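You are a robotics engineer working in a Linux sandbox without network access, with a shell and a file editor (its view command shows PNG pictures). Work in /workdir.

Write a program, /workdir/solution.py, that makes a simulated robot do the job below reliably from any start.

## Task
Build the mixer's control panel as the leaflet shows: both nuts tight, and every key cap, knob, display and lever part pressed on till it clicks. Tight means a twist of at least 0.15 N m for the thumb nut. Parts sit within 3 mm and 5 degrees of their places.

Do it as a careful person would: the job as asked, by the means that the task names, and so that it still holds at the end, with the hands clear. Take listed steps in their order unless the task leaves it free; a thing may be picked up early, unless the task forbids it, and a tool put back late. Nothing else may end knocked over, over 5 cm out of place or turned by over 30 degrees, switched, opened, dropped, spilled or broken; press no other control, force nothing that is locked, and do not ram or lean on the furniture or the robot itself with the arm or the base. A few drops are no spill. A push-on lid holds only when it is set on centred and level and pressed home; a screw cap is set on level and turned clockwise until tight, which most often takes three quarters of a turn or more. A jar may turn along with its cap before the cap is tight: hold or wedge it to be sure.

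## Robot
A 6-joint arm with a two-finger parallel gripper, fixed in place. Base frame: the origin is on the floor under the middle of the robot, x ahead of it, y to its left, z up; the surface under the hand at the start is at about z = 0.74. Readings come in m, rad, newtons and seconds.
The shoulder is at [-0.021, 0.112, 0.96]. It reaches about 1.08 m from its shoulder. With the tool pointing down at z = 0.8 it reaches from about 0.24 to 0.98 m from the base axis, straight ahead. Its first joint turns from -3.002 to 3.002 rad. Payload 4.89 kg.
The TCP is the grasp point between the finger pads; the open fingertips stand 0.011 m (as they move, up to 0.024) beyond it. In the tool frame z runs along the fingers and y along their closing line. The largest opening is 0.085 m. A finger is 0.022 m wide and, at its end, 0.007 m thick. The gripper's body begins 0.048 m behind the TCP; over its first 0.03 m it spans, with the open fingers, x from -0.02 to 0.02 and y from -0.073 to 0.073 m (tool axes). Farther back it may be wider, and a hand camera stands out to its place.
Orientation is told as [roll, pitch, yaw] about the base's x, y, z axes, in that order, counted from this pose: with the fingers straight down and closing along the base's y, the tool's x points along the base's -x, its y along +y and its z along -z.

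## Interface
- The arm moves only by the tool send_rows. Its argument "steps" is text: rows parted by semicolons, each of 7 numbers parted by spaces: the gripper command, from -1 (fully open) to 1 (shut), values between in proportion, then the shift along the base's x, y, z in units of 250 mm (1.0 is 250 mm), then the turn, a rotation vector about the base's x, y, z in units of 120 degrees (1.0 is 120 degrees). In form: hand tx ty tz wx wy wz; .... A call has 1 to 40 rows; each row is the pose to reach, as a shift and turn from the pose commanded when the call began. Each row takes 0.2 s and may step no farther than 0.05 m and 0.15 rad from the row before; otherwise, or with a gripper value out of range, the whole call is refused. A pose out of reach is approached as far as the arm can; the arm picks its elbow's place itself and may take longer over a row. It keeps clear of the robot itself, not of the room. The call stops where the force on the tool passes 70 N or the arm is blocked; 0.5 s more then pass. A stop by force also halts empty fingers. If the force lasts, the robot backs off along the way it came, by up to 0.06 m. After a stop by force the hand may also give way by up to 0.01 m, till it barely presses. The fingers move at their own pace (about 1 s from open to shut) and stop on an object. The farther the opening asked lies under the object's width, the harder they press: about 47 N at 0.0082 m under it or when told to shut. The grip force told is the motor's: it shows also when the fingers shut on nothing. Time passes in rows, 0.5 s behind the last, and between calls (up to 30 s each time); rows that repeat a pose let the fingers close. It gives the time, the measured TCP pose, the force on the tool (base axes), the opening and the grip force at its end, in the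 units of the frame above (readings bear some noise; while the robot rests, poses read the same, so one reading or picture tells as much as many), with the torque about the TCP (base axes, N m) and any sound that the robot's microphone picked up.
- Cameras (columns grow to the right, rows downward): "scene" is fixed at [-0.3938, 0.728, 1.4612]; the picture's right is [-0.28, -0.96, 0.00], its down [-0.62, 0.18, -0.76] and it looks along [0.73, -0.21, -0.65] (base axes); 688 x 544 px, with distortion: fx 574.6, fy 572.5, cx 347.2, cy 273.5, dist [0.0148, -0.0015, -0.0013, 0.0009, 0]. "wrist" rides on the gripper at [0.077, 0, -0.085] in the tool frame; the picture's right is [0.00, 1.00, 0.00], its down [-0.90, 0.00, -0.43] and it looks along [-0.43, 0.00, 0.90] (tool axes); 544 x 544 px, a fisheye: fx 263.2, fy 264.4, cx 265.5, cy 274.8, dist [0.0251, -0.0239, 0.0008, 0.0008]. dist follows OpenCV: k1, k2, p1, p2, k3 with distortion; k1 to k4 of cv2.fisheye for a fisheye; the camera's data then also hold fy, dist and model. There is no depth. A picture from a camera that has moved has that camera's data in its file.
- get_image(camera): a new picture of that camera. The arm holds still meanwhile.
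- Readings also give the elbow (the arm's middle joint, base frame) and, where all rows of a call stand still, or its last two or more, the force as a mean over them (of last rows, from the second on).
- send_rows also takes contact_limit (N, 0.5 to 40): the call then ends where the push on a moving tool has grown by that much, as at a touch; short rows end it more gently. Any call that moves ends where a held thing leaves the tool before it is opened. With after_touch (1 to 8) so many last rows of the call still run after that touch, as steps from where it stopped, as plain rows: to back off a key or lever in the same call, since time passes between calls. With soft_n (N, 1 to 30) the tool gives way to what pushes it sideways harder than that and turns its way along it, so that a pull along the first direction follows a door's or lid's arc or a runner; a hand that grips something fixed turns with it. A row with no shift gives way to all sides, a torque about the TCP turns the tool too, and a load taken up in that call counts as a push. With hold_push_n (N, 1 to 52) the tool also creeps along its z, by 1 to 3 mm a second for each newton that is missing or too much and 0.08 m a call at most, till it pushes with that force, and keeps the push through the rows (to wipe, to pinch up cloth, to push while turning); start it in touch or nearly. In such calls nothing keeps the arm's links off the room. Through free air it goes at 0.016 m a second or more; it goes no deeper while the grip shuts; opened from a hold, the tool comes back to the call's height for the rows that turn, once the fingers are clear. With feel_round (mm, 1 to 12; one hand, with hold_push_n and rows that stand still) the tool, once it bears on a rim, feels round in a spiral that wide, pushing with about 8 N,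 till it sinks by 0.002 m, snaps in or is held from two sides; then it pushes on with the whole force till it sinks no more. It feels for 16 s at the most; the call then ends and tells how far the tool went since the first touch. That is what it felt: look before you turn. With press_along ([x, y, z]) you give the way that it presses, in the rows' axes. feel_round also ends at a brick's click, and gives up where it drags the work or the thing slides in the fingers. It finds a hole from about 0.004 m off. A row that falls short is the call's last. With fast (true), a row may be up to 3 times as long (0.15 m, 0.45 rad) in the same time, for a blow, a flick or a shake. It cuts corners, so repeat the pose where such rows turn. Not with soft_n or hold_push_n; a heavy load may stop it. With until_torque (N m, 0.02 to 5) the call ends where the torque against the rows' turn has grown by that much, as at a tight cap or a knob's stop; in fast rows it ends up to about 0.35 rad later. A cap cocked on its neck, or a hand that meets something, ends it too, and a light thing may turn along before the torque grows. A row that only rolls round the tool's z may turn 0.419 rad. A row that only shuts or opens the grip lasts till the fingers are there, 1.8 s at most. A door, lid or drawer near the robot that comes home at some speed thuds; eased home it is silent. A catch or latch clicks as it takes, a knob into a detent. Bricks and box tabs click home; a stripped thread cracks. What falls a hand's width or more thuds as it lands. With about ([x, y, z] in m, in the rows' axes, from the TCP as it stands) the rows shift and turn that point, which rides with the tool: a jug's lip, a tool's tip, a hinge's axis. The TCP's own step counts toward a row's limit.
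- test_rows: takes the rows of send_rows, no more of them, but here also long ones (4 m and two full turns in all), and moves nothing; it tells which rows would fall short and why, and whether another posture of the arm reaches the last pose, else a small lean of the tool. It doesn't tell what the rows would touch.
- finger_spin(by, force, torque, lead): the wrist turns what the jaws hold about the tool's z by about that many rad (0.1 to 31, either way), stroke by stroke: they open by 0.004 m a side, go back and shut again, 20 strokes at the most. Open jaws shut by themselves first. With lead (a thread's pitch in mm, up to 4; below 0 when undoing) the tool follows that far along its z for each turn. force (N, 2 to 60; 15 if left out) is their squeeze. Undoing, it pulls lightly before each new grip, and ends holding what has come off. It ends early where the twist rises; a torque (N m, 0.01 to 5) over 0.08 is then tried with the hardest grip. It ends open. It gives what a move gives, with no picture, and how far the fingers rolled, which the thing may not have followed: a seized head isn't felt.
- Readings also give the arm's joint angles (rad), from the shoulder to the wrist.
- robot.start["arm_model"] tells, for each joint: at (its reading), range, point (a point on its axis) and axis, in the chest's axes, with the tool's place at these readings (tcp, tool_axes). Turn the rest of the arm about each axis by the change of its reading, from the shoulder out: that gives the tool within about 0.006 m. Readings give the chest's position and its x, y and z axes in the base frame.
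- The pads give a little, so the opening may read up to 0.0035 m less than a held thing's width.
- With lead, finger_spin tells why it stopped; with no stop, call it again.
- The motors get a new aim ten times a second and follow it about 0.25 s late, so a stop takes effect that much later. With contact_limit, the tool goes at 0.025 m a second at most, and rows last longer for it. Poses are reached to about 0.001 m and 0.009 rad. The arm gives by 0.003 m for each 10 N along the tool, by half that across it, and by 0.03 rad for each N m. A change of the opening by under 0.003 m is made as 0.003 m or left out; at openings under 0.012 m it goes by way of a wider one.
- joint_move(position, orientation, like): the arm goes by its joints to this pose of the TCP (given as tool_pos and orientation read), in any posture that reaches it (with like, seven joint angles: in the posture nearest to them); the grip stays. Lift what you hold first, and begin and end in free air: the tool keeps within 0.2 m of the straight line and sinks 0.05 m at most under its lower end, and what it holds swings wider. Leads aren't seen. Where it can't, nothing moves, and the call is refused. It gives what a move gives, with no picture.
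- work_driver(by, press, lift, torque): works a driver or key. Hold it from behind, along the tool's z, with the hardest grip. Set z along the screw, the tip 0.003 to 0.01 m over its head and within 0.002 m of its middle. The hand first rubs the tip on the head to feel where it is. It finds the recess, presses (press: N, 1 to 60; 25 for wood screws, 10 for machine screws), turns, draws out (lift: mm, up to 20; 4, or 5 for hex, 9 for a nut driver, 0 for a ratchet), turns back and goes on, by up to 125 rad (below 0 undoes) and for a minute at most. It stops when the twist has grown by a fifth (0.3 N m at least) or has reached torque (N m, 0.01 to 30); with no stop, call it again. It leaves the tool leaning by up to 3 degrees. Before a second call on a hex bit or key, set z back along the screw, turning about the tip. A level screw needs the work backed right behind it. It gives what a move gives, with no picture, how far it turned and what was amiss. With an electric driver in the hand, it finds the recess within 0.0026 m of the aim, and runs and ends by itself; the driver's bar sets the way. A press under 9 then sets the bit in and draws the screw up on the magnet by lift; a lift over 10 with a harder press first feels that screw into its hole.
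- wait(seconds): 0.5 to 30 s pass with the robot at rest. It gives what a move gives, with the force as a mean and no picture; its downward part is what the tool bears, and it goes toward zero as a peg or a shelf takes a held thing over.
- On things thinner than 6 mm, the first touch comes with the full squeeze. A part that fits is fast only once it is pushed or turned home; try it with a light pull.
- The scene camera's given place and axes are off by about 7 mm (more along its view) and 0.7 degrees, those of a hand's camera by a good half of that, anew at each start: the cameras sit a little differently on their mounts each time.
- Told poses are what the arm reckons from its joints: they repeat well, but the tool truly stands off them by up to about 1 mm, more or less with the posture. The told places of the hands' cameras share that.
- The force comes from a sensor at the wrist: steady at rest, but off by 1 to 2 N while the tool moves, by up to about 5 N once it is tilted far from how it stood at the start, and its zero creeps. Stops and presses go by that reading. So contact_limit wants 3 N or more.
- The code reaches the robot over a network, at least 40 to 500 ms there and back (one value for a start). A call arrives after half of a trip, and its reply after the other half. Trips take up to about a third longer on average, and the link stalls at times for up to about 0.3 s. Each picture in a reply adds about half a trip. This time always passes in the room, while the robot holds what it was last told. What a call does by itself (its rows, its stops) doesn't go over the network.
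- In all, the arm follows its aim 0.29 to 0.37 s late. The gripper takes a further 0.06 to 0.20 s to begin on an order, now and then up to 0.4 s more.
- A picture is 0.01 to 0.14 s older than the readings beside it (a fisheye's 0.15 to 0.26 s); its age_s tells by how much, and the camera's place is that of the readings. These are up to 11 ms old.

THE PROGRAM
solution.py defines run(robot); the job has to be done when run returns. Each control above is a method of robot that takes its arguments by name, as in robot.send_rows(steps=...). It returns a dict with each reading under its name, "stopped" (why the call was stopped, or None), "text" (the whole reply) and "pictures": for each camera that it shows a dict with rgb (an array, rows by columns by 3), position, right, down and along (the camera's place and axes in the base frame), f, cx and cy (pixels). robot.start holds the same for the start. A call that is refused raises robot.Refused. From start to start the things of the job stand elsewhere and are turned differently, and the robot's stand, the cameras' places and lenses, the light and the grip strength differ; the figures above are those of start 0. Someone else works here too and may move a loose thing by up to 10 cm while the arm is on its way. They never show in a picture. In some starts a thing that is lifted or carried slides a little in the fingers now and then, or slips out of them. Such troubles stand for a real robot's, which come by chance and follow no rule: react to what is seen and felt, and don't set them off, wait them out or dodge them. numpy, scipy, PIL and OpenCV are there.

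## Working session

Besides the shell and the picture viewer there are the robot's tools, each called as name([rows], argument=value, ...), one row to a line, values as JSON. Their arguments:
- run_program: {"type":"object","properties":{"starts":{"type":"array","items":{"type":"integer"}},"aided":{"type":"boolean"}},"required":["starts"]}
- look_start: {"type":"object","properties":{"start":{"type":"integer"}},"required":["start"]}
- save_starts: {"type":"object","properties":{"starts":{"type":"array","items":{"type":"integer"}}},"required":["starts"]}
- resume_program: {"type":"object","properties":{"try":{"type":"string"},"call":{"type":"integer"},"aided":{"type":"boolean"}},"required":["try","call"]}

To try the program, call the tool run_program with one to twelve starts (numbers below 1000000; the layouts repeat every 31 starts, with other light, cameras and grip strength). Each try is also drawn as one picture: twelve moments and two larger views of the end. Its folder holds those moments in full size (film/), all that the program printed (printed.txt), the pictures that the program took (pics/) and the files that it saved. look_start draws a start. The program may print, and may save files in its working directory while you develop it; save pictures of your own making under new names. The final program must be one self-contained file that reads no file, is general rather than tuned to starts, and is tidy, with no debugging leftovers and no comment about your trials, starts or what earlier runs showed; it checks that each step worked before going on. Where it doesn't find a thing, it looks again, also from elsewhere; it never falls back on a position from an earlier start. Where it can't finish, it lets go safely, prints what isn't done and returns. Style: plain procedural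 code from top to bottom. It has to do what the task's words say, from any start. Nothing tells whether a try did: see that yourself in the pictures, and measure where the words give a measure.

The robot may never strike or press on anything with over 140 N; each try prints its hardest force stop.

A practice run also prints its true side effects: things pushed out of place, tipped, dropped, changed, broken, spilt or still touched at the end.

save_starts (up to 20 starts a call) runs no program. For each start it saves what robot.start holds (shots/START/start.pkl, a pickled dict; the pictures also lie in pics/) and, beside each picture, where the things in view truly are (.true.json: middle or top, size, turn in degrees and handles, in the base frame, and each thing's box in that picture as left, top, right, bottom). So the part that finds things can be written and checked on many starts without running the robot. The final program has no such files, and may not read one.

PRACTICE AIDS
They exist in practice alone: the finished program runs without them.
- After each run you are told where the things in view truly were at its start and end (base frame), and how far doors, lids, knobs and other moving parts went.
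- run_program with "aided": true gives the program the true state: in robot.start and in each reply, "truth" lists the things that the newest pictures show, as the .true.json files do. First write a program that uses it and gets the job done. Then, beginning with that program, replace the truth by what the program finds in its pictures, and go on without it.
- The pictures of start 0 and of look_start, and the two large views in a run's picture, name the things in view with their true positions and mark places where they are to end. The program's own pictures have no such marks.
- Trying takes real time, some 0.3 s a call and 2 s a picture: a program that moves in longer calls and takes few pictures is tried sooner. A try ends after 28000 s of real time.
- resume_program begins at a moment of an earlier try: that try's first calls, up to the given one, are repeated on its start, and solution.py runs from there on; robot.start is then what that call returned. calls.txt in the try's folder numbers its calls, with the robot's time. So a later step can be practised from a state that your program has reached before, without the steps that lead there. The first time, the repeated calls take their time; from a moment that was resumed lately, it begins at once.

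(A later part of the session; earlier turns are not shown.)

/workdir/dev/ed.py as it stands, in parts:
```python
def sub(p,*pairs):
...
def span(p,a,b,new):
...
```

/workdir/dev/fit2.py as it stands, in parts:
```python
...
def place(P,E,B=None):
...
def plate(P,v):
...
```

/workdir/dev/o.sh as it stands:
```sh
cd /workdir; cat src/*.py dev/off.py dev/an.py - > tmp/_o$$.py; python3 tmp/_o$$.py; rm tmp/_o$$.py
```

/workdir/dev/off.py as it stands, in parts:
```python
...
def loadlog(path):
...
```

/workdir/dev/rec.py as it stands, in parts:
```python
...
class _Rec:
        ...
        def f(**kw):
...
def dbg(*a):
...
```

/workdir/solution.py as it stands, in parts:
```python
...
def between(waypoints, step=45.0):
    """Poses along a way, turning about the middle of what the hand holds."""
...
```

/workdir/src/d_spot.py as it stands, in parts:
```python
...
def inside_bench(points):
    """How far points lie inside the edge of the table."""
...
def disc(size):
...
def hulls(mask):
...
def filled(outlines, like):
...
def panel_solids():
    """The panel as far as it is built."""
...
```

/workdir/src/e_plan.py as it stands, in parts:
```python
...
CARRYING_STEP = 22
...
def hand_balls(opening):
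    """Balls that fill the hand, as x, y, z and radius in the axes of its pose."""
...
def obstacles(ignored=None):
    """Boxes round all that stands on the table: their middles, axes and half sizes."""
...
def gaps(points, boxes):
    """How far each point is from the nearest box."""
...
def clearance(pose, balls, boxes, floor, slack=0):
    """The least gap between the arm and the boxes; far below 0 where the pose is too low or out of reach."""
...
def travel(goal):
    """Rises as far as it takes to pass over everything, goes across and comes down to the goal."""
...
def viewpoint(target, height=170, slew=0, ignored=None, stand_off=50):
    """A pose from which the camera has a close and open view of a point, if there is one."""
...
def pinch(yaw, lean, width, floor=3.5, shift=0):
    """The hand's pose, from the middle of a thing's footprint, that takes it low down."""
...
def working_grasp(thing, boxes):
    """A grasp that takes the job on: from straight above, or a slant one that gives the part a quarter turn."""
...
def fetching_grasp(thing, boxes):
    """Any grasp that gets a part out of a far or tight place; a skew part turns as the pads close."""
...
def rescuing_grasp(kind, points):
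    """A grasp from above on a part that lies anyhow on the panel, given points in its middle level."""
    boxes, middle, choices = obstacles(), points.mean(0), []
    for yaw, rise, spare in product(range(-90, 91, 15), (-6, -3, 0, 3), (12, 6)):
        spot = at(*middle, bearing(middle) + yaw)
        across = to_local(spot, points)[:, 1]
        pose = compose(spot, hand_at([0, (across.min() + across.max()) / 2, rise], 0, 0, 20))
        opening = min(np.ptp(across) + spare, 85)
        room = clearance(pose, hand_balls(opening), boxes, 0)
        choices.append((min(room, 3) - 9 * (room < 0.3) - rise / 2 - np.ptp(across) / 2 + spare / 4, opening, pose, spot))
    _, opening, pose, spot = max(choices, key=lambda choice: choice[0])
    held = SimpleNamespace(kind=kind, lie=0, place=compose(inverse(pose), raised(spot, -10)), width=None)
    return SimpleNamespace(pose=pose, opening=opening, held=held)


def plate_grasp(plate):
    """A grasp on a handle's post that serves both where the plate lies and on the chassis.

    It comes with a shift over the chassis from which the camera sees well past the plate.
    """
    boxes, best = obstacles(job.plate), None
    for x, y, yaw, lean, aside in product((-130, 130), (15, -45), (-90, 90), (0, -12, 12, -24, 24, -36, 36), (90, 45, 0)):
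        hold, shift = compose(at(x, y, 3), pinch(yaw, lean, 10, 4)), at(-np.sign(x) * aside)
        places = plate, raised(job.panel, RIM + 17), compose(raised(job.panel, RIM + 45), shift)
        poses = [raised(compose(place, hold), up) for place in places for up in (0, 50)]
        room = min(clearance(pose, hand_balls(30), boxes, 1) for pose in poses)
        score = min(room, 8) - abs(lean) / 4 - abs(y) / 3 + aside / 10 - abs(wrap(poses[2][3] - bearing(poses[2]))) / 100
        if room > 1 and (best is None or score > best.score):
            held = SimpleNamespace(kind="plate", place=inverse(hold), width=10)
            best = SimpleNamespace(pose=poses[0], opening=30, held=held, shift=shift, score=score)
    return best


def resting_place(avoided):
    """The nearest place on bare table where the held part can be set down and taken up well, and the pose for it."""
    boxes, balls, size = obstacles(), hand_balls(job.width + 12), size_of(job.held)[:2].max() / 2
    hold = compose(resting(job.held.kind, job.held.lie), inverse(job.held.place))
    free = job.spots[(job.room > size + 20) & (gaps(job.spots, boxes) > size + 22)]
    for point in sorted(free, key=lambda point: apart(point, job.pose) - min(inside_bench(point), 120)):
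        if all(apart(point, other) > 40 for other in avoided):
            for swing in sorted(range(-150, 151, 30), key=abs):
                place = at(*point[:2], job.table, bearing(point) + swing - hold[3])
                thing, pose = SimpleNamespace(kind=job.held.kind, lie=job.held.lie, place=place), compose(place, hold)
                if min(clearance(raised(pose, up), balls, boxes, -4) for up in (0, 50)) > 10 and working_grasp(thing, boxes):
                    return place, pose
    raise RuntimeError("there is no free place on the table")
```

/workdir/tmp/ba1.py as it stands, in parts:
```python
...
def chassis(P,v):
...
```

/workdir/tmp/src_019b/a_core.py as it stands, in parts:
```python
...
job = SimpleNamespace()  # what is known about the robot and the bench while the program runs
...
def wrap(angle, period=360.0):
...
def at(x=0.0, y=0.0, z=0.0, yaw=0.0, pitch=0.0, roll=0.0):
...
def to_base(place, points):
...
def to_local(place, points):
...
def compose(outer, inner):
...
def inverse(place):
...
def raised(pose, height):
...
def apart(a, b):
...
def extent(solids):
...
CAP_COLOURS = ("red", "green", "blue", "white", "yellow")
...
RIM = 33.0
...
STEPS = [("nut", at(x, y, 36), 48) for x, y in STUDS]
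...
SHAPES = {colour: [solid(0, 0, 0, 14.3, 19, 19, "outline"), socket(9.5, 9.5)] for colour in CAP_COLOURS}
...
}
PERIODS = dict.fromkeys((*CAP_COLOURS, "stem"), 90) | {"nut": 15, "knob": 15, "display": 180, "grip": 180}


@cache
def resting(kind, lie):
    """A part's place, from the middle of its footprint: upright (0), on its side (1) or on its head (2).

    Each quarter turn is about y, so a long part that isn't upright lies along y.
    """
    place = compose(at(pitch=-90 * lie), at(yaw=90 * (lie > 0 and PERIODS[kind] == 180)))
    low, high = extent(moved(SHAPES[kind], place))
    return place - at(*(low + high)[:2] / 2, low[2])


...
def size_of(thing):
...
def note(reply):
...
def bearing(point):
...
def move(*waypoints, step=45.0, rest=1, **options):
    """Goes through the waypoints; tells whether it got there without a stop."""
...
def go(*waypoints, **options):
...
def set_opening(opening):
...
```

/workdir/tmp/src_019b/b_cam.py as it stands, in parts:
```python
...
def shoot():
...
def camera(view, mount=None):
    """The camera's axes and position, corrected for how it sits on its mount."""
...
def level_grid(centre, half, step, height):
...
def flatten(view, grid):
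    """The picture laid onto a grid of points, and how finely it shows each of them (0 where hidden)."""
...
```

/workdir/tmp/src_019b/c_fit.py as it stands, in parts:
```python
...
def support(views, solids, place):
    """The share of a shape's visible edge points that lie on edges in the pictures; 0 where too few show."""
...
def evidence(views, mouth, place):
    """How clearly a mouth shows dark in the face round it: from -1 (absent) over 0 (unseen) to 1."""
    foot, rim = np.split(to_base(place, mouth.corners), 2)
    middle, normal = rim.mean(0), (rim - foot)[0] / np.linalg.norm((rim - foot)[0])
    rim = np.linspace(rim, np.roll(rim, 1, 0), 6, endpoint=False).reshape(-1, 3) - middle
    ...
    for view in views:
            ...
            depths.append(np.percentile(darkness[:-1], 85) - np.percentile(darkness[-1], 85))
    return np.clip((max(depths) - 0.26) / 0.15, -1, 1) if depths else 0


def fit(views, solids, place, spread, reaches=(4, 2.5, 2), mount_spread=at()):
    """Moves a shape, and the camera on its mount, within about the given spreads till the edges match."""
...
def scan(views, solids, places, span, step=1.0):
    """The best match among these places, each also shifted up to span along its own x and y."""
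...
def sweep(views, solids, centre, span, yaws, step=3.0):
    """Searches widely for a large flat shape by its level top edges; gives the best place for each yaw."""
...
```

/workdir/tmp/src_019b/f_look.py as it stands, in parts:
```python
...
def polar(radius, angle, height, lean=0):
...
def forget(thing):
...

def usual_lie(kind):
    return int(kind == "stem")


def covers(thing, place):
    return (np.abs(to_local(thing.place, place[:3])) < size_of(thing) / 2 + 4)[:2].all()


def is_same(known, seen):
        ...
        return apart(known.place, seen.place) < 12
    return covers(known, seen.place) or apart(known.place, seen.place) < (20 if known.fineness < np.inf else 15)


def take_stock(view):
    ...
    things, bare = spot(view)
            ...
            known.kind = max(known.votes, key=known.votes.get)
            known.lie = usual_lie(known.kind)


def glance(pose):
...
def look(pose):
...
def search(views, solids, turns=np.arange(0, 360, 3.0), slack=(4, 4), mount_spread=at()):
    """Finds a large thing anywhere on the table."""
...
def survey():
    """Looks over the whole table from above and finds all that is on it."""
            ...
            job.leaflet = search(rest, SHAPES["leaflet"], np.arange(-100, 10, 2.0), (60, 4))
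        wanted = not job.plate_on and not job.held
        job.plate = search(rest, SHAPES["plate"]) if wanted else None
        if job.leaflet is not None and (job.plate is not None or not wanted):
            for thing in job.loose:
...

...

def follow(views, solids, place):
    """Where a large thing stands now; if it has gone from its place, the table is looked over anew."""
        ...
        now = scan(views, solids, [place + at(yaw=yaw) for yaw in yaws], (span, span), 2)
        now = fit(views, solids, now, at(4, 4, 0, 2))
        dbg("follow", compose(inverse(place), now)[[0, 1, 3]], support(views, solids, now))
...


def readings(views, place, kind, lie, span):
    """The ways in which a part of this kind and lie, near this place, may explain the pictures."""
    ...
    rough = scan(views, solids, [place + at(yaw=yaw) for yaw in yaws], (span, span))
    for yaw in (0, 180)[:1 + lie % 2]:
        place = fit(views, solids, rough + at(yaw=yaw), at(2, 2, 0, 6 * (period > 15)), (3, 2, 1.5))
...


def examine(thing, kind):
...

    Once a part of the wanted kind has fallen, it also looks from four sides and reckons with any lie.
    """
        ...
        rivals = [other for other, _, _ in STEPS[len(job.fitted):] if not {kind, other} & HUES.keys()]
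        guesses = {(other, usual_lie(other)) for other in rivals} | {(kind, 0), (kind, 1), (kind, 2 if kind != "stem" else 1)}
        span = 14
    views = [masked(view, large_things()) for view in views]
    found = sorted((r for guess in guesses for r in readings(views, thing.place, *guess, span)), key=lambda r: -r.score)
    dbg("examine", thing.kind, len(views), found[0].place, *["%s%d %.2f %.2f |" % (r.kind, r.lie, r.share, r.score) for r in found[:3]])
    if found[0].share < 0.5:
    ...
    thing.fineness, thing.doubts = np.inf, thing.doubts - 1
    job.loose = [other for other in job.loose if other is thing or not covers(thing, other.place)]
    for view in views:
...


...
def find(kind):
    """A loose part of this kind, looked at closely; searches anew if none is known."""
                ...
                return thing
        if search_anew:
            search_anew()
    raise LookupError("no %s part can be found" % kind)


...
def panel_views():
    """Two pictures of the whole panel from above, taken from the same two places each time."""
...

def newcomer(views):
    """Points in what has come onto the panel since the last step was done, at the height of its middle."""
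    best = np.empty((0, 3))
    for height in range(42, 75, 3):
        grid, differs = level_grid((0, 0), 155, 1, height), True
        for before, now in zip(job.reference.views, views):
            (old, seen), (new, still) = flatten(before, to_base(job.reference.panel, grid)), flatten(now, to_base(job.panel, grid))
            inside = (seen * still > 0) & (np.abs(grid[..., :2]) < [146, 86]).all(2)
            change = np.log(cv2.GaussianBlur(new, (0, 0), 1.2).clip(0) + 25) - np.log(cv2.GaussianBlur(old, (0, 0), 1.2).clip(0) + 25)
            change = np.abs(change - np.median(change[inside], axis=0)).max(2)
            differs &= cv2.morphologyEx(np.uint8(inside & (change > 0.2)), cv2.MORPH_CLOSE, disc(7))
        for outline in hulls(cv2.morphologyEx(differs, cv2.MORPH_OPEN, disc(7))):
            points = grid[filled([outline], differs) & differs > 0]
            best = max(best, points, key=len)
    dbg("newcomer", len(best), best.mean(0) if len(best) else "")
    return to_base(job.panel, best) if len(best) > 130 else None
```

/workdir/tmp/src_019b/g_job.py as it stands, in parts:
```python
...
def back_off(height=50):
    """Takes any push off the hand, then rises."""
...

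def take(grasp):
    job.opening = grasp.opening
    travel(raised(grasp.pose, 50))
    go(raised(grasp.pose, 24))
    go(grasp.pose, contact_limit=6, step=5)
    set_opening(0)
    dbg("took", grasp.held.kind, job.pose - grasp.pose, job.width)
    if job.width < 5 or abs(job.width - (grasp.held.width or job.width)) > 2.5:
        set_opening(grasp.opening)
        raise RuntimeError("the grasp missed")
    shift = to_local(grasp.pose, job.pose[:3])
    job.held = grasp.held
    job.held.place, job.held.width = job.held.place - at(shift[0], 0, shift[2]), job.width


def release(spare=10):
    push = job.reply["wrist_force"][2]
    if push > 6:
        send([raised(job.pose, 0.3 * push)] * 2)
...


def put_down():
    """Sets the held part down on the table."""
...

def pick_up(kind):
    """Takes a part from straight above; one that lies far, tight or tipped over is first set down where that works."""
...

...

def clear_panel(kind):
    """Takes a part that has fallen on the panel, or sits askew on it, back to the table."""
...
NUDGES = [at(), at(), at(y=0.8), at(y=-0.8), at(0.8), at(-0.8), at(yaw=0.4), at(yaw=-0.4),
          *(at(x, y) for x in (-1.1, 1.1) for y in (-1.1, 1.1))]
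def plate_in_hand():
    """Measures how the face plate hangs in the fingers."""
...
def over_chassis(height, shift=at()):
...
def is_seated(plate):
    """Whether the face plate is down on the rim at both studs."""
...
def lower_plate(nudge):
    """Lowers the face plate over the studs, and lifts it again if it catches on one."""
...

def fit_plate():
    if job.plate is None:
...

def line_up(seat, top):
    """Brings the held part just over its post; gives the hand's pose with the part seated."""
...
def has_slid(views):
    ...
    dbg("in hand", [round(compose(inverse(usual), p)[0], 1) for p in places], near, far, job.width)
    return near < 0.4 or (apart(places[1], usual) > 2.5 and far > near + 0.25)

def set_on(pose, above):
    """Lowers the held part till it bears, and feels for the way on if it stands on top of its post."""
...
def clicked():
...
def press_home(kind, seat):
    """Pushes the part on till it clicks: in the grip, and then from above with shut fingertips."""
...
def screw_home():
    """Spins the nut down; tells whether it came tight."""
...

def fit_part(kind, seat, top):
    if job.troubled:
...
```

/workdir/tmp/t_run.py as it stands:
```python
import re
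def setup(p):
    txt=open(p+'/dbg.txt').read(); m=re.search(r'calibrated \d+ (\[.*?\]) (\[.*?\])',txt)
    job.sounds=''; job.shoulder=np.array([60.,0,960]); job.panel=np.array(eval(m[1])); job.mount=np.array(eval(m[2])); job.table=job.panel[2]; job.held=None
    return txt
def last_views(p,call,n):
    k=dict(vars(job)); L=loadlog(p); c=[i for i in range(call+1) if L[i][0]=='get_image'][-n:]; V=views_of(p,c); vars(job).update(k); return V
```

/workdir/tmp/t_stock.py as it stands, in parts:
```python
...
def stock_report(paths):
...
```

```bash
cd /workdir; python3 - <<'E'
exec(open('/workdir/dev/ed.py').read())
sub('src/a_core.py',
('''    """A part's place, from the middle of its footprint: upright (0), on its side (1) or on its head (2).

    Each quarter turn is about y, so a long part that isn't upright lies along y.
''','''    """A part's place, from the middle of its footprint, by its lie: the quarter turns that it is tipped over.

    Each turn is about y, so a long part that isn't upright lies along y.
'''),
('''PERIODS = dict.fromkeys((*CAP_COLOURS, "stem"), 90) | {"nut": 15, "knob": 15, "display": 180, "grip": 180}
''','''PERIODS = dict.fromkeys((*CAP_COLOURS, "stem"), 90) | {"nut": 15, "knob": 15, "display": 180, "grip": 180}
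LIES = dict.fromkeys(PERIODS, (0, 1, 2)) | {"nut": (0, 0.5, 1, 2), "stem": (1, 0)}  # the usual one comes first
'''))
sub('src/c_fit.py',
('''    """How clearly a mouth shows dark in the face round it: from -1 (absent) over 0 (unseen) to 1."""''',
'''    """How clearly a mouth shows dark in the face round it: up to 1, 0 where unseen, and below 0 where absent."""'''),
('''    return np.clip((max(depths) - 0.26) / 0.15, -1, 1) if depths else 0''',
'''    return np.interp(max(depths), [0, 0.26, 0.41], [-0.5, 0, 1]) if depths else 0'''))
sub('src/f_look.py',
('''def usual_lie(kind):
    return int(kind == "stem")


''',''),
('known.lie = usual_lie(known.kind)','known.lie = LIES[known.kind][0]'),
('''def covers(thing, place):
    return (np.abs(to_local(thing.place, place[:3])) < size_of(thing) / 2 + 4)[:2].all()''',
'''def covers(thing, place, margin):
    return (np.abs(to_local(thing.place, place[:3])) < size_of(thing) / 2 + margin)[:2].all()'''),
('covers(known, seen.place)','covers(known, seen.place, 4)'),
('covers(thing, other.place)','covers(thing, other.place, 7)'),
('[:1 + lie % 2]','[:1 + (period == 360)]'),
('''        guesses = {(other, usual_lie(other)) for other in rivals} | {(kind, 0), (kind, 1), (kind, 2 if kind != "stem" else 1)}
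''','''        guesses = {(other, LIES[other][0]) for other in rivals} | {(kind, lie) for lie in LIES[kind]}
'''),
('''    found = sorted((r for guess in guesses for r in readings(views, thing.place, *guess, span)), key=lambda r: -r.score)
''','''    found = [reading for guess in sorted(guesses) for reading in readings(views, thing.place, *guess, span)]
    found.sort(key=lambda reading: -reading.score - 0.06 * (reading.kind == thing.kind))
'''))
span('src/f_look.py','def newcomer(views):',None,'''def newcomer(views):
    """Points in what has come onto the face plate since the last step was done, at the height of its middle."""
    best = np.empty((0, 3))
    for height in range(42, 75, 3):
        grid, differs = level_grid((0, 0), 155, 1, height), True
        for before, now in zip(job.reference.views, views):
            old, seen = flatten(before, to_base(job.reference.panel, grid))
            new, still = flatten(now, to_base(job.panel, grid))
            eye = to_local(job.panel, camera(now)[1])
            background = eye + (grid - eye) * (eye[2] - RIM) / (eye[2] - height)
            inside = (seen * still > 0) & (np.abs(background[..., :2]) < [143, 83]).all(2)
            old, new = (np.log(cv2.GaussianBlur(image, (0, 0), 1.2).clip(0) + 25) for image in (old, new))
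            change = np.abs(new - old - np.median((new - old)[inside], axis=0)).max(2)
            differs &= cv2.morphologyEx(np.uint8(inside & (change > 0.2)), cv2.MORPH_CLOSE, disc(7))
        for outline in hulls(cv2.morphologyEx(differs, cv2.MORPH_OPEN, disc(7))):
            best = max(best, grid[filled([outline], differs) & differs > 0], key=len)
    dbg("newcomer", len(best), best.mean(0) if len(best) else "")
    return to_base(job.panel, best) if len(best) > 130 else None
''')
E
cat dev/ed.py; grep -n "newcomer [1-9]" runs/019_start1[2-8]/dbg.txt | grep -v SEATED | head -0; for s in 12 13 14 16 18; do echo == $s; grep -B1 "newcomer [1-9]" runs/019_start$s/dbg.txt | grep -A1 follow | grep newcomer | cut -c1-60 | tr '\n' ' '; done
```

```text
def sub(p,*pairs):
    p='/workdir/'+p; s=open(p).read()
    for a,b in pairs:
        assert a in s,(p,a); s=s.replace(a,b,1)
    open(p,'w').write(s)
def span(p,a,b,new):
    p='/workdir/'+p; s=open(p).read(); i=s.index(a); j=s.index(b,i) if b else len(s); open(p,'w').write(s[:i]+new+s[j:])
== 12
[112] newcomer 287 [24.94, 12.47, 42.0] [366] newcomer 661 [-48.04, -35.36, 42.0] [804] newcomer 603 [-41.74, 75.94, 66.0] [814] newcomer 612 [-41.98, 76.01, 66.0] [824] newcomer 597 [-42.48, 76.51, 63.0] [834] newcomer 620 [-42.42, 76.58, 63.0] [844] newcomer 598 [-42.45, 77.0, 63.0] [854] newcomer 613 [-41.95, 76.0, 66.0] == 13
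[96] newcomer 453 [107.95, 11.73, 42.0] [256] newcomer 617 [-79.95, 54.52, 42.0] [678] newcomer 281 [137.03, 15.83, 72.0] [688] newcomer 281 [137.03, 15.83, 72.0] [698] newcomer 280 [138.23, 14.69, 66.0] [708] newcomer 288 [138.25, 15.03, 66.0] [718] newcomer 268 [137.16, 16.03, 72.0] [728] newcomer 280 [137.71, 14.07, 66.0] == 14
[111] newcomer 67 [141.31, 34.07, 42.0] [355] newcomer 615 [-79.61, -31.5, 42.0] [759] newcomer 148 [137.76, -32.57, 66.0] [769] newcomer 149 [138.58, -33.05, 66.0] [779] newcomer 155 [137.29, -32.73, 69.0] [789] newcomer 161 [137.76, -32.65, 66.0] [799] newcomer 161 [137.76, -32.65, 66.0] [809] newcomer 157 [138.2, -32.99, 66.0] [852] newcomer 1702 [95.53, -31.36, 42.0] [904] newcomer 1710 [96.38, -31.59, 42.0] [956] newcomer 1719 [95.71, -31.12, 42.0] [1008] newcomer 1687 [95.25, -31.27, 42.0] [1060] newcomer 1697 [95.94, -31.27, 42.0] [1112] newcomer 1693 [95.67, -31.23, 42.0] == 16
[452] newcomer 661 [-68.28, 23.0, 42.0] [573] newcomer 608 [-32.35, -31.36, 42.0] [923] newcomer 358 [135.54, 57.34, 72.0] [933] newcomer 350 [135.84, 57.52, 72.0] [943] newcomer 346 [135.91, 57.58, 72.0] [953] newcomer 353 [135.7, 57.41, 72.0] [963] newcomer 366 [135.58, 57.51, 72.0] [973] newcomer 350 [135.75, 57.32, 72.0] == 18
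[588] newcomer 653 [-84.2, 26.26, 42.0] [983] newcomer 268 [139.53, -8.61, 72.0] [993] newcomer 268 [139.54, -8.72, 72.0] [1003] newcomer 284 [139.24, -8.65, 72.0] [1013] newcomer 275 [139.4, -8.92, 72.0] [1023] newcomer 277 [139.39, -8.91, 72.0] [1033] newcomer 275 [139.45, -8.97, 72.0] 
```

```bash
cd /workdir; (cat tmp/t_run.py; cat <<'E'
dbg=lambda *a:None
for s,calls in ((12,[112,366,804]),(13,[96,256,678]),(14,[111,355,789]),(16,[452,573,923]),(18,[588,983])):
    p='runs/019_start%d'%s; txt=setup(p); job.plate_on=True; job.fitted=[]; L=loadlog(p); loadlog0=loadlog
    G=globals(); G['loadlog']=lambda p:L
    marks=[int(m[1]) for m in re.finditer(r'\[(\d+)\] SEATED \w+ True',txt)]
    def state(c):
        V=last_views(p,c,2); V.sort(key=lambda v:to_local(job.panel,camera(v)[1])[0])
        S=panel_solids(); pl=scan(V,S,[job.panel+at(yaw=y) for y in (-2,0,2)],(8,8),2); return V,fit(V,S,pl,at(4,4,0,2))
    for c in calls:
        ref=[m for m in marks if m<c]
        if not ref: continue
        V,pl=state(ref[-1]); job.reference=SimpleNamespace(views=V,panel=pl); V,job.panel=state(c)
        r=newcomer(V); print(s,c,None if r is None else (len(r),to_local(job.panel,r).mean(0).round()))
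    G['loadlog']=loadlog0
E
) | dev/o.sh
```

```text
12 112 (286, array([25., 12., 42.]))
12 366 (662, array([-48., -35.,  42.]))
12 804 None
13 96 (452, array([108.,  12.,  42.]))
13 256 (617, array([-80.,  55.,  42.]))
13 678 None
14 111 None
14 355 (613, array([-80., -31.,  42.]))
14 789 None
16 452 (665, array([-68.,  23.,  42.]))
16 573 (612, array([-32., -31.,  42.]))
16 923 None
18 588 (652, array([-84.,  26.,  42.]))
18 983 None
```

```bash
cd /workdir; python3 - <<'E'
exec(open('/workdir/dev/ed.py').read())
span('src/e_plan.py','def plate_grasp(plate):','def resting_place','''def plate_grasp(plate, to_chassis=True):
    """A grasp on a handle's post that serves where the plate lies and, if asked, on the chassis.

    It comes with a shift over the chassis from which the camera sees well past the plate.
    """
    boxes, best = obstacles(job.plate), None
    for x, y, yaw, lean, aside in product((-130, 130), (15, -45), (-90, 90), range(-36, 37, 12), (90, 45, 0)):
        hold, shift = compose(at(x, y, 3), pinch(yaw, lean, 10, 4)), at(-np.sign(x) * aside)
        goals = [raised(job.panel, RIM + 17), compose(raised(job.panel, RIM + 45), shift)] if to_chassis else []
        poses = [raised(compose(place, hold), up) for place in (plate, *goals) for up in (0, 50)]
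        bonus = aside / 10 - abs(lean) / 4 - abs(y) / 3 - abs(wrap(poses[-1][3] - bearing(poses[-1]))) / 100
        if best is None or 8 + bonus > best.score:
            room = min(clearance(pose, hand_balls(30), boxes, 1) for pose in poses)
            if room > 1 and (best is None or min(room, 8) + bonus > best.score):
                held = SimpleNamespace(kind="plate", place=inverse(hold), width=10)
                best = SimpleNamespace(pose=poses[0], opening=30, held=held, shift=shift, score=min(room, 8) + bonus)
    return best


def plate_resting_place():
    """A place on free table, near where it first lay, for the held face plate to be taken from anew."""
    boxes, balls = obstacles(), hand_balls(30)
    underside = np.array(list(product(range(-140, 141, 10), range(-80, 81, 10), [3])))
    shifts = [at(x, y, 0, yaw) for x, y, yaw in product(range(-120, 121, 30), range(-120, 121, 30), range(-90, 91, 15))]
    for place in job.plate_home + sorted(shifts, key=np.linalg.norm):
        points, pose = to_base(place, underside), compose(place, inverse(job.held.place))
        if inside_bench(points).min() > 0 and min(clearance(raised(pose, up), balls, boxes, -4) for up in (0, 50)) > 3 \\
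                and gaps(points, boxes).min() > 10 and plate_grasp(place):
            return place
    raise RuntimeError("there is no free place on the table")


''')
sub('src/f_look.py',
('''        wanted = not job.plate_on and not job.held
        job.plate = search(rest, SHAPES["plate"]) if wanted else None
''','''        wanted = not job.plate_on and not job.held
        job.plate = search(rest, SHAPES["plate"]) if wanted else None
'''),
('''def readings(views, place, kind, lie, span):''','''def fallen_plate(near):
    """Finds the face plate after a fall, which may have left it aslant on other things; None if it isn't there."""
    views = [glance(viewpoint(at(*near[:2], job.table + 90), 200, slew, stand_off=0)) for slew in (-60, 60)]
    found = []
    for height in range(0, 61, 12):
        place = sweep(views, SHAPES["plate"], at(*near[:2], job.table + height), 150, np.arange(0, 360, 3.0))[0]
        for reaches in ((9, 7, 5), (6, 4, 2.5, 2)):
            place = fit(views, SHAPES["plate"], place, at(9, 9, 9, 3, 4, 4), reaches)
        found.append((support(views, SHAPES["plate"], place), place))
    share, place = max(found, key=lambda entry: entry[0])
    dbg("fallen plate", place, *[f[0] for f in found])
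    return place if share > 0.6 else None


def readings(views, place, kind, lie, span):'''))

span('src/g_job.py','def take(grasp):','def release','''def take(grasp):
    """Shuts the fingers on a thing; tells whether it is as wide as it should be."""
    job.opening = grasp.opening
    travel(raised(grasp.pose, 50))
    go(raised(grasp.pose, 24))
    go(grasp.pose, contact_limit=6, step=5)
    set_opening(0)
    dbg("took", grasp.held.kind, job.pose - grasp.pose, job.width)
    if job.width < 5:
        set_opening(grasp.opening)
        raise RuntimeError("the grasp missed")
    shift, expected = to_local(grasp.pose, job.pose[:3]), grasp.held.width
    job.held = grasp.held
    job.held.place, job.held.width = job.held.place - at(shift[0], 0, shift[2]), job.width
    return abs(job.width - expected) < 2.5


''')
span('src/g_job.py','def pick_up(kind):','def clear_panel','''def put_plate_down():
    place = plate_resting_place()
    travel(raised(compose(place, inverse(job.held.place)), 50))
    plate_in_hand()
    pose = compose(place, inverse(job.held.place))
    go(raised(pose, 25), step=CARRYING_STEP)
    move(raised(pose, -5), contact_limit=8, step=1)
    release(20)
    job.plate = place
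    back_off()


def pick_up(kind):
    """Takes a part from straight above; one that lies far, tight or tipped over is first set down where that works."""
    for _ in range(8):
        thing = find(kind)
        thing.doubts += 1
        boxes = obstacles(thing)
        working = working_grasp(thing, boxes)
        grasp = working or fetching_grasp(thing, boxes)
        if grasp is None:
            job.loose = [other for other in job.loose if other.fineness == np.inf or not covers(thing, other.place, 40)]
            continue
        as_expected = take(grasp)
        forget(thing)
        go(raised(job.pose, 34), step=CARRYING_STEP)
        if working and as_expected and not thing.lie:
            return
        if not as_expected:
            job.fallen[kind], job.held.lie = job.pose, thing.lie
        put_down()
    raise RuntimeError("the part can't be taken")


def recover():
    """Gets the hand clear and empty after something has gone wrong."""
    held, lost = job.held, job.held and job.width < min(job.held.width - 4, 5)
    if held:
        where = job.fallen[held.kind] = compose(job.pose, held.place)
    if lost:
        job.held, job.opening = None, 30
    back_off(30 if job.pose[2] < job.table + 130 else 0)
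    if held and held.kind == "plate":
        if lost:
            job.plate = fallen_plate(where)
        else:
            put_plate_down()
    elif lost:
        for slew in (0, 90):
            look(viewpoint(at(*where[:2], job.table + 45), 200, slew))
        dbg("LOST", where, *["%s%d,%d" % (t.kind, *t.place[:2]) for t in job.loose if apart(t.place, where) < 150])
    elif held:
        put_down()


''')
span('src/g_job.py','def fit_plate():','def line_up','''def pick_up_plate():
    """Takes the face plate; where it can't go straight to the chassis, it is first laid where it can."""
    if job.plate is None:
        survey()
    job.plate = follow([look(viewpoint(raised(job.plate, 35), 200))], SHAPES["plate"], job.plate)
    if job.plate_home is None:
        job.plate_home = job.plate
    working = job.plate[2] < job.table + 6 and plate_grasp(job.plate)
    grasp = working or plate_grasp(job.plate, to_chassis=False)
    if grasp is None:
        raise RuntimeError("the face plate's handles are out of reach")
    job.opening, hold = grasp.opening, inverse(grasp.held.place)
    if working:
        places = compose(raised(job.panel, RIM + 80), grasp.shift), raised(job.panel, RIM + 45)
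        job.panel = follow([look(compose(place, hold)) for place in places], SHAPES["chassis"], job.panel)
    job.plate = follow([look(raised(compose(job.plate, hold), 50))], SHAPES["plate"], job.plate)
    grasp.pose = compose(job.plate, hold)
    if not take(grasp):
        release(20)
        raise RuntimeError("the fingers haven't caught the handle")
    job.plate = None
    go(raised(job.pose, 60), rest=2, step=20)
    plate_in_hand()
    if not working:
        put_plate_down()
        raise RuntimeError("the face plate has to be taken anew")
    return grasp


def fit_plate():
    grasp = pick_up_plate()
    travel(over_chassis(45, grasp.shift))
    panel = follow([shoot()], SHAPES["chassis"], job.panel)
    if np.abs(compose(inverse(job.panel), panel)).max() > 2:
        job.panel = panel
    go(over_chassis(45), over_chassis(24), rest=2, step=20)
    plate_in_hand()
    if not any(lower_plate(nudge) for nudge in NUDGES):
        raise RuntimeError("the face plate doesn't go over the studs")
    job.plate = release(20)
    back_off()
    view = look(viewpoint(raised(job.panel, 60), 170))
    job.plate = fit([view], SHAPES["plate"], job.plate, at(3, 3, 4, 1, 3, 3), (6, 4, 2.5, 1.5))
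    dbg("plate lies", compose(inverse(job.panel), job.plate), support([view], SHAPES["plate"], job.plate))
    if not is_seated(job.plate) or support([view], SHAPES["plate"], job.plate) < 0.6:
        raise RuntimeError("the face plate doesn't lie on the chassis's rim")
    job.plate, job.plate_on = None, True
    job.reference = SimpleNamespace(views=panel_views(), panel=job.panel)


''')
sub('src/g_job.py',('return near < 0.4 or','return near < 0.25 or'))
span('src/g_job.py','def fit_part(kind, seat, top):',None,'''def sits_in_place(views, kind, seat):
    place = fit(views, SHAPES[kind], compose(job.panel, seat), at(1, 1, 4, 3), (4, 3, 2))
    miss = compose(inverse(compose(job.panel, seat)), place)
    dbg("SEATED", kind, miss[:4], support(views, SHAPES[kind], place), job.sounds.split())
    return support(views, SHAPES[kind], place) > 0.5 and (np.abs(miss[:3]) < [3, 3, 4.5]).all()


def fit_part(kind, seat, top):
    if 0 < job.troubles < 6:
        clear_panel(kind)
    pick_up(kind)
    set_on(line_up(seat, top), top - seat[2])
    tight = kind == "nut" and screw_home()
    if kind != "nut":
        press_home(kind, seat)
    back_off(25 + max(extent(SHAPES[kind])[1][2], 15))
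    if not tight and not clicked():
        raise RuntimeError("the part isn't fast")
    views = panel_views()
    if not sits_in_place(views, kind, seat):
        raise RuntimeError("the part isn't in its place")
    job.fitted.append((kind, seat))
    job.reference = SimpleNamespace(views=views, panel=job.panel)


def attempt(step, *details):
    """Does a step, and begins it anew from an empty hand where it goes wrong."""
    for job.troubles in range(9):
        try:
            if job.troubles:
                recover()
            return step(*details)
        except (RuntimeError, job.robot.Refused) as trouble:
            dbg("TROUBLE", trouble)
            reason = trouble
    raise LookupError(reason)


def give_up(reason):
    """Lets go of what the hand holds where it is safe, and says what isn't done."""
    try:
        recover()
    except (RuntimeError, LookupError, job.robot.Refused):
        if job.held:
            move(raised(job.pose, job.table - job.pose[2]), contact_limit=5, step=5)
            release()
    left = ["face plate"] * (not job.plate_on) + [kind for kind, _, _ in STEPS[len(job.fitted):]]
    print("Stopped because %s. Not fitted: %s." % (reason, ", ".join(left)))


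def run(robot):
    job.robot, job.sounds, job.opening, job.table = robot, "", 30, 740.0
    job.shoulder = 1000 * (np.array(robot.start["arm_model"]["point"][0]) + robot.start["chest position"])
    job.mount, job.mount_doubt = at(), at(4, 4, 4, 0.5, 0.5, 0.5)
    job.held, job.leaflet, job.plate_home, job.plate_on = None, None, None, False
    job.fitted, job.loose, job.fallen = [], [], {}
    job.spots = np.array([polar(radius, angle, 760)[:3] for radius in range(480, 861, 20) for angle in range(8, 88, 2)])
    job.room = np.zeros(len(job.spots))
    note(robot.start)
    try:
        attempt(calibrate)
        attempt(fit_plate)
        for step in STEPS:
            attempt(fit_part, *step)
    except LookupError as reason:
        give_up(reason)
    back_off(80)
''')
sub('src/e_plan.py',('raised(spot, -10)), width=None)','raised(spot, -10)), width=20)'))
E
cat shots/5/pics/000_scene.true.json | head -c 1500
```

```text
{"time_s": 0.0, "things": [{"name": "panel chassis", "centre": [0.33, 0.562, 0.764], "size": [0.28, 0.16, 0.048], "yaw": 50.0, "tilt": 0, "foot_top_z": [0.74, 0.788], "box": [161, 196, 344, 355]}, {"name": "face plate", "centre": [0.179, 0.872, 0.756], "size": [0.28, 0.16, 0.032], "yaw": -62.0, "tilt": 0, "foot_top_z": [0.74, 0.772], "box": [131, 100, 254, 215]}, {"name": "thumb nut", "centre": [0.783, 0.517, 0.748], "size": [0.022, 0.022, 0.016], "yaw": -7.0, "tilt": 0, "foot_top_z": [0.74, 0.756], "box": [517, 280, 532, 294]}, {"name": "thumb nut", "centre": [0.449, 0.47, 0.748], "size": [0.022, 0.022, 0.016], "yaw": 165.0, "tilt": 0, "foot_top_z": [0.74, 0.756], "box": [321, 308, 334, 323]}, {"name": "red key cap", "centre": [0.105, 0.643, 0.747], "size": [0.02, 0.02, 0.015], "yaw": 123.0, "tilt": 0, "foot_top_z": [0.74, 0.755], "box": [123, 233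, 139, 249]}, {"name": "red key cap", "centre": [0.016, 0.69, 0.747], "size": [0.02, 0.02, 0.015], "yaw": 92.0, "tilt": 0, "foot_top_z": [0.74, 0.755], "box": [78, 216, 92, 229]}, {"name": "red key cap", "centre": [0.129, 0.712, 0.747], "size": [0.02, 0.02, 0.015], "yaw": -156.0, "tilt": 0, "foot_top_z": [0.74, 0.755], "box": [142, 204, 157, 220]}, {"name": "red key cap", "centre": [0.008, 0.757, 0.747], "size": [0.02, 0.02, 0.015], "yaw": 89.0, "tilt": 0, "foot_top_z": [0.74, 0.755], "box": [79, 190, 94, 202]}, {"name": "green key cap", "centre": [0.61, 0.327, 0.747], "size": [0.02, 0.02, 0.015], "yaw": 61.0, "tilt": 0, "foot_top_z
```

```bash
cd /workdir; python3 - <<'E'
exec(open('/workdir/dev/ed.py').read())
sub('src/g_job.py',
('''    held, lost = job.held, job.held and job.width < min(job.held.width - 4, 5)
    if held:
        where = job.fallen[held.kind] = compose(job.pose, held.place)
    if lost:
        job.held, job.opening = None, 30
    back_off(30 if job.pose[2] < job.table + 130 else 0)
    if held and held.kind == "plate":
        if lost:
            job.plate = fallen_plate(where)
        else:
            put_plate_down()
    elif lost:
        for slew in (0, 90):
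            look(viewpoint(at(*where[:2], job.table + 45), 200, slew))
        dbg("LOST", where, *["%s%d,%d" % (t.kind, *t.place[:2]) for t in job.loose if apart(t.place, where) < 150])
    elif held:
        put_down()
''','''    back_off(30 if job.pose[2] < job.table + 130 else 0)
    if not job.held:
        return
    kind = job.held.kind
    where = job.fallen[kind] = compose(job.pose, job.held.place)
    if job.width > 4:
        return put_plate_down() if kind == "plate" else put_down()
    job.held, job.opening = None, 30
    if kind == "plate":
        job.plate = fallen_plate(where)
    else:
        for slew in (0, 90):
            look(viewpoint(at(*where[:2], job.table + 45), 200, slew))
    dbg("LOST", kind, where, *["%s%d,%d" % (t.kind, *t.place[:2]) for t in job.loose if apart(t.place, where) < 150])
'''),
('''    for job.troubles in range(9):
        try:
            if job.troubles:''','''    for troubles in range(9):
        job.troubles = troubles
        try:
            if troubles:'''),
('''    job.plate = follow([look(viewpoint(raised(job.plate, 35), 200))], SHAPES["plate"], job.plate)
''','''    spread = at(4, 4, 3, 2, 2, 2) if "plate" in job.fallen else at(4, 4, 0, 2)
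    job.plate = follow([look(viewpoint(raised(job.plate, 35), 200))], SHAPES["plate"], job.plate, spread)
'''),
('''50))], SHAPES["plate"], job.plate)''','''50))], SHAPES["plate"], job.plate, spread)'''),
('''    if not is_seated(job.plate) or support([view], SHAPES["plate"], job.plate) < 0.6:
''','''    if not is_seated(job.plate) or support([view], SHAPES["plate"], job.plate) < 0.6:
        job.fallen["plate"] = job.plate
'''))
sub('src/f_look.py',
('def follow(views, solids, place):','def follow(views, solids, place, spread=at(4, 4, 0, 2)):'),
('now = fit(views, solids, now, at(4, 4, 0, 2))','now = fit(views, solids, now, spread)'),
('200, slew, stand_off=0))','200, slew))'),
('''        if search_anew:
            search_anew()''','''        if search_anew:
            job.fallen[kind] = near
            search_anew()'''),
('Once a part of the wanted kind has fallen, it','Once a part of the wanted kind has fallen or gone missing, it'))
E
cat > dev/x_plate.py <<'E'


# practice overlay: lets go of the plate on its way, then stops after the first nut
_pick_up_plate = pick_up_plate
del STEPS[1:]


def pick_up_plate():
    grasp = _pick_up_plate()
    job.drops = getattr(job, "drops", 0) + 1
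    if job.drops == 1:
        job.rng = np.random.default_rng(int(job.robot.start["pictures"]["wrist"]["f"] * 1000))
    if job.drops < 3:
        way = between([job.pose, over_chassis(45, grasp.shift)], 10)
        pose = way[int(len(way) * job.rng.uniform(0.15, 0.9))].copy()
        pose[2] = max(pose[2], over_chassis(40)[2])
        travel(pose)
        dbg("DROP", compose(inverse(job.panel), compose(job.pose, job.held.place)))
        set_opening(job.width + 14)
        set_opening(0)
        raise RuntimeError("let go on purpose")
    return grasp
E
cat src/*.py dev/x_plate.py dev/rec.py > solution.py; python3 -c "import solution"; (cat tmp/t_stock.py; cat <<'E'
stock_report(sorted(glob.glob('runs/019*'))+sorted(glob.glob('runs/017*')))
E
) | dev/o.sh
```

```text
_start11 18 missing {} extra []
_start12 19 missing {} extra [('grip', 699, 479, 0.25)]
_start13 18 missing {} extra []
_start14 19 missing {} extra [('display', 836, 364, 0.07)]
_start15 18 missing {} extra []
_start16 18 missing {} extra []
_start17 18 missing {} extra []
_start18 19 missing {} extra [('nut', 629, 723, 0.11)]
_start10 19 missing {} extra [('knob', 323, 640, 0.11)]
7_start3 19 missing {} extra [('nut', 664, 645, 0.25)]
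7_start4 18 missing {} extra []
7_start5 18 missing {} extra []
7_start6 18 missing {} extra []
7_start7 19 missing {} extra [('display', 865, 451, 0.08)]
7_start8 18 missing {} extra []
7_start9 19 missing {} extra [('knob', 790, 574, 0.27)]
```

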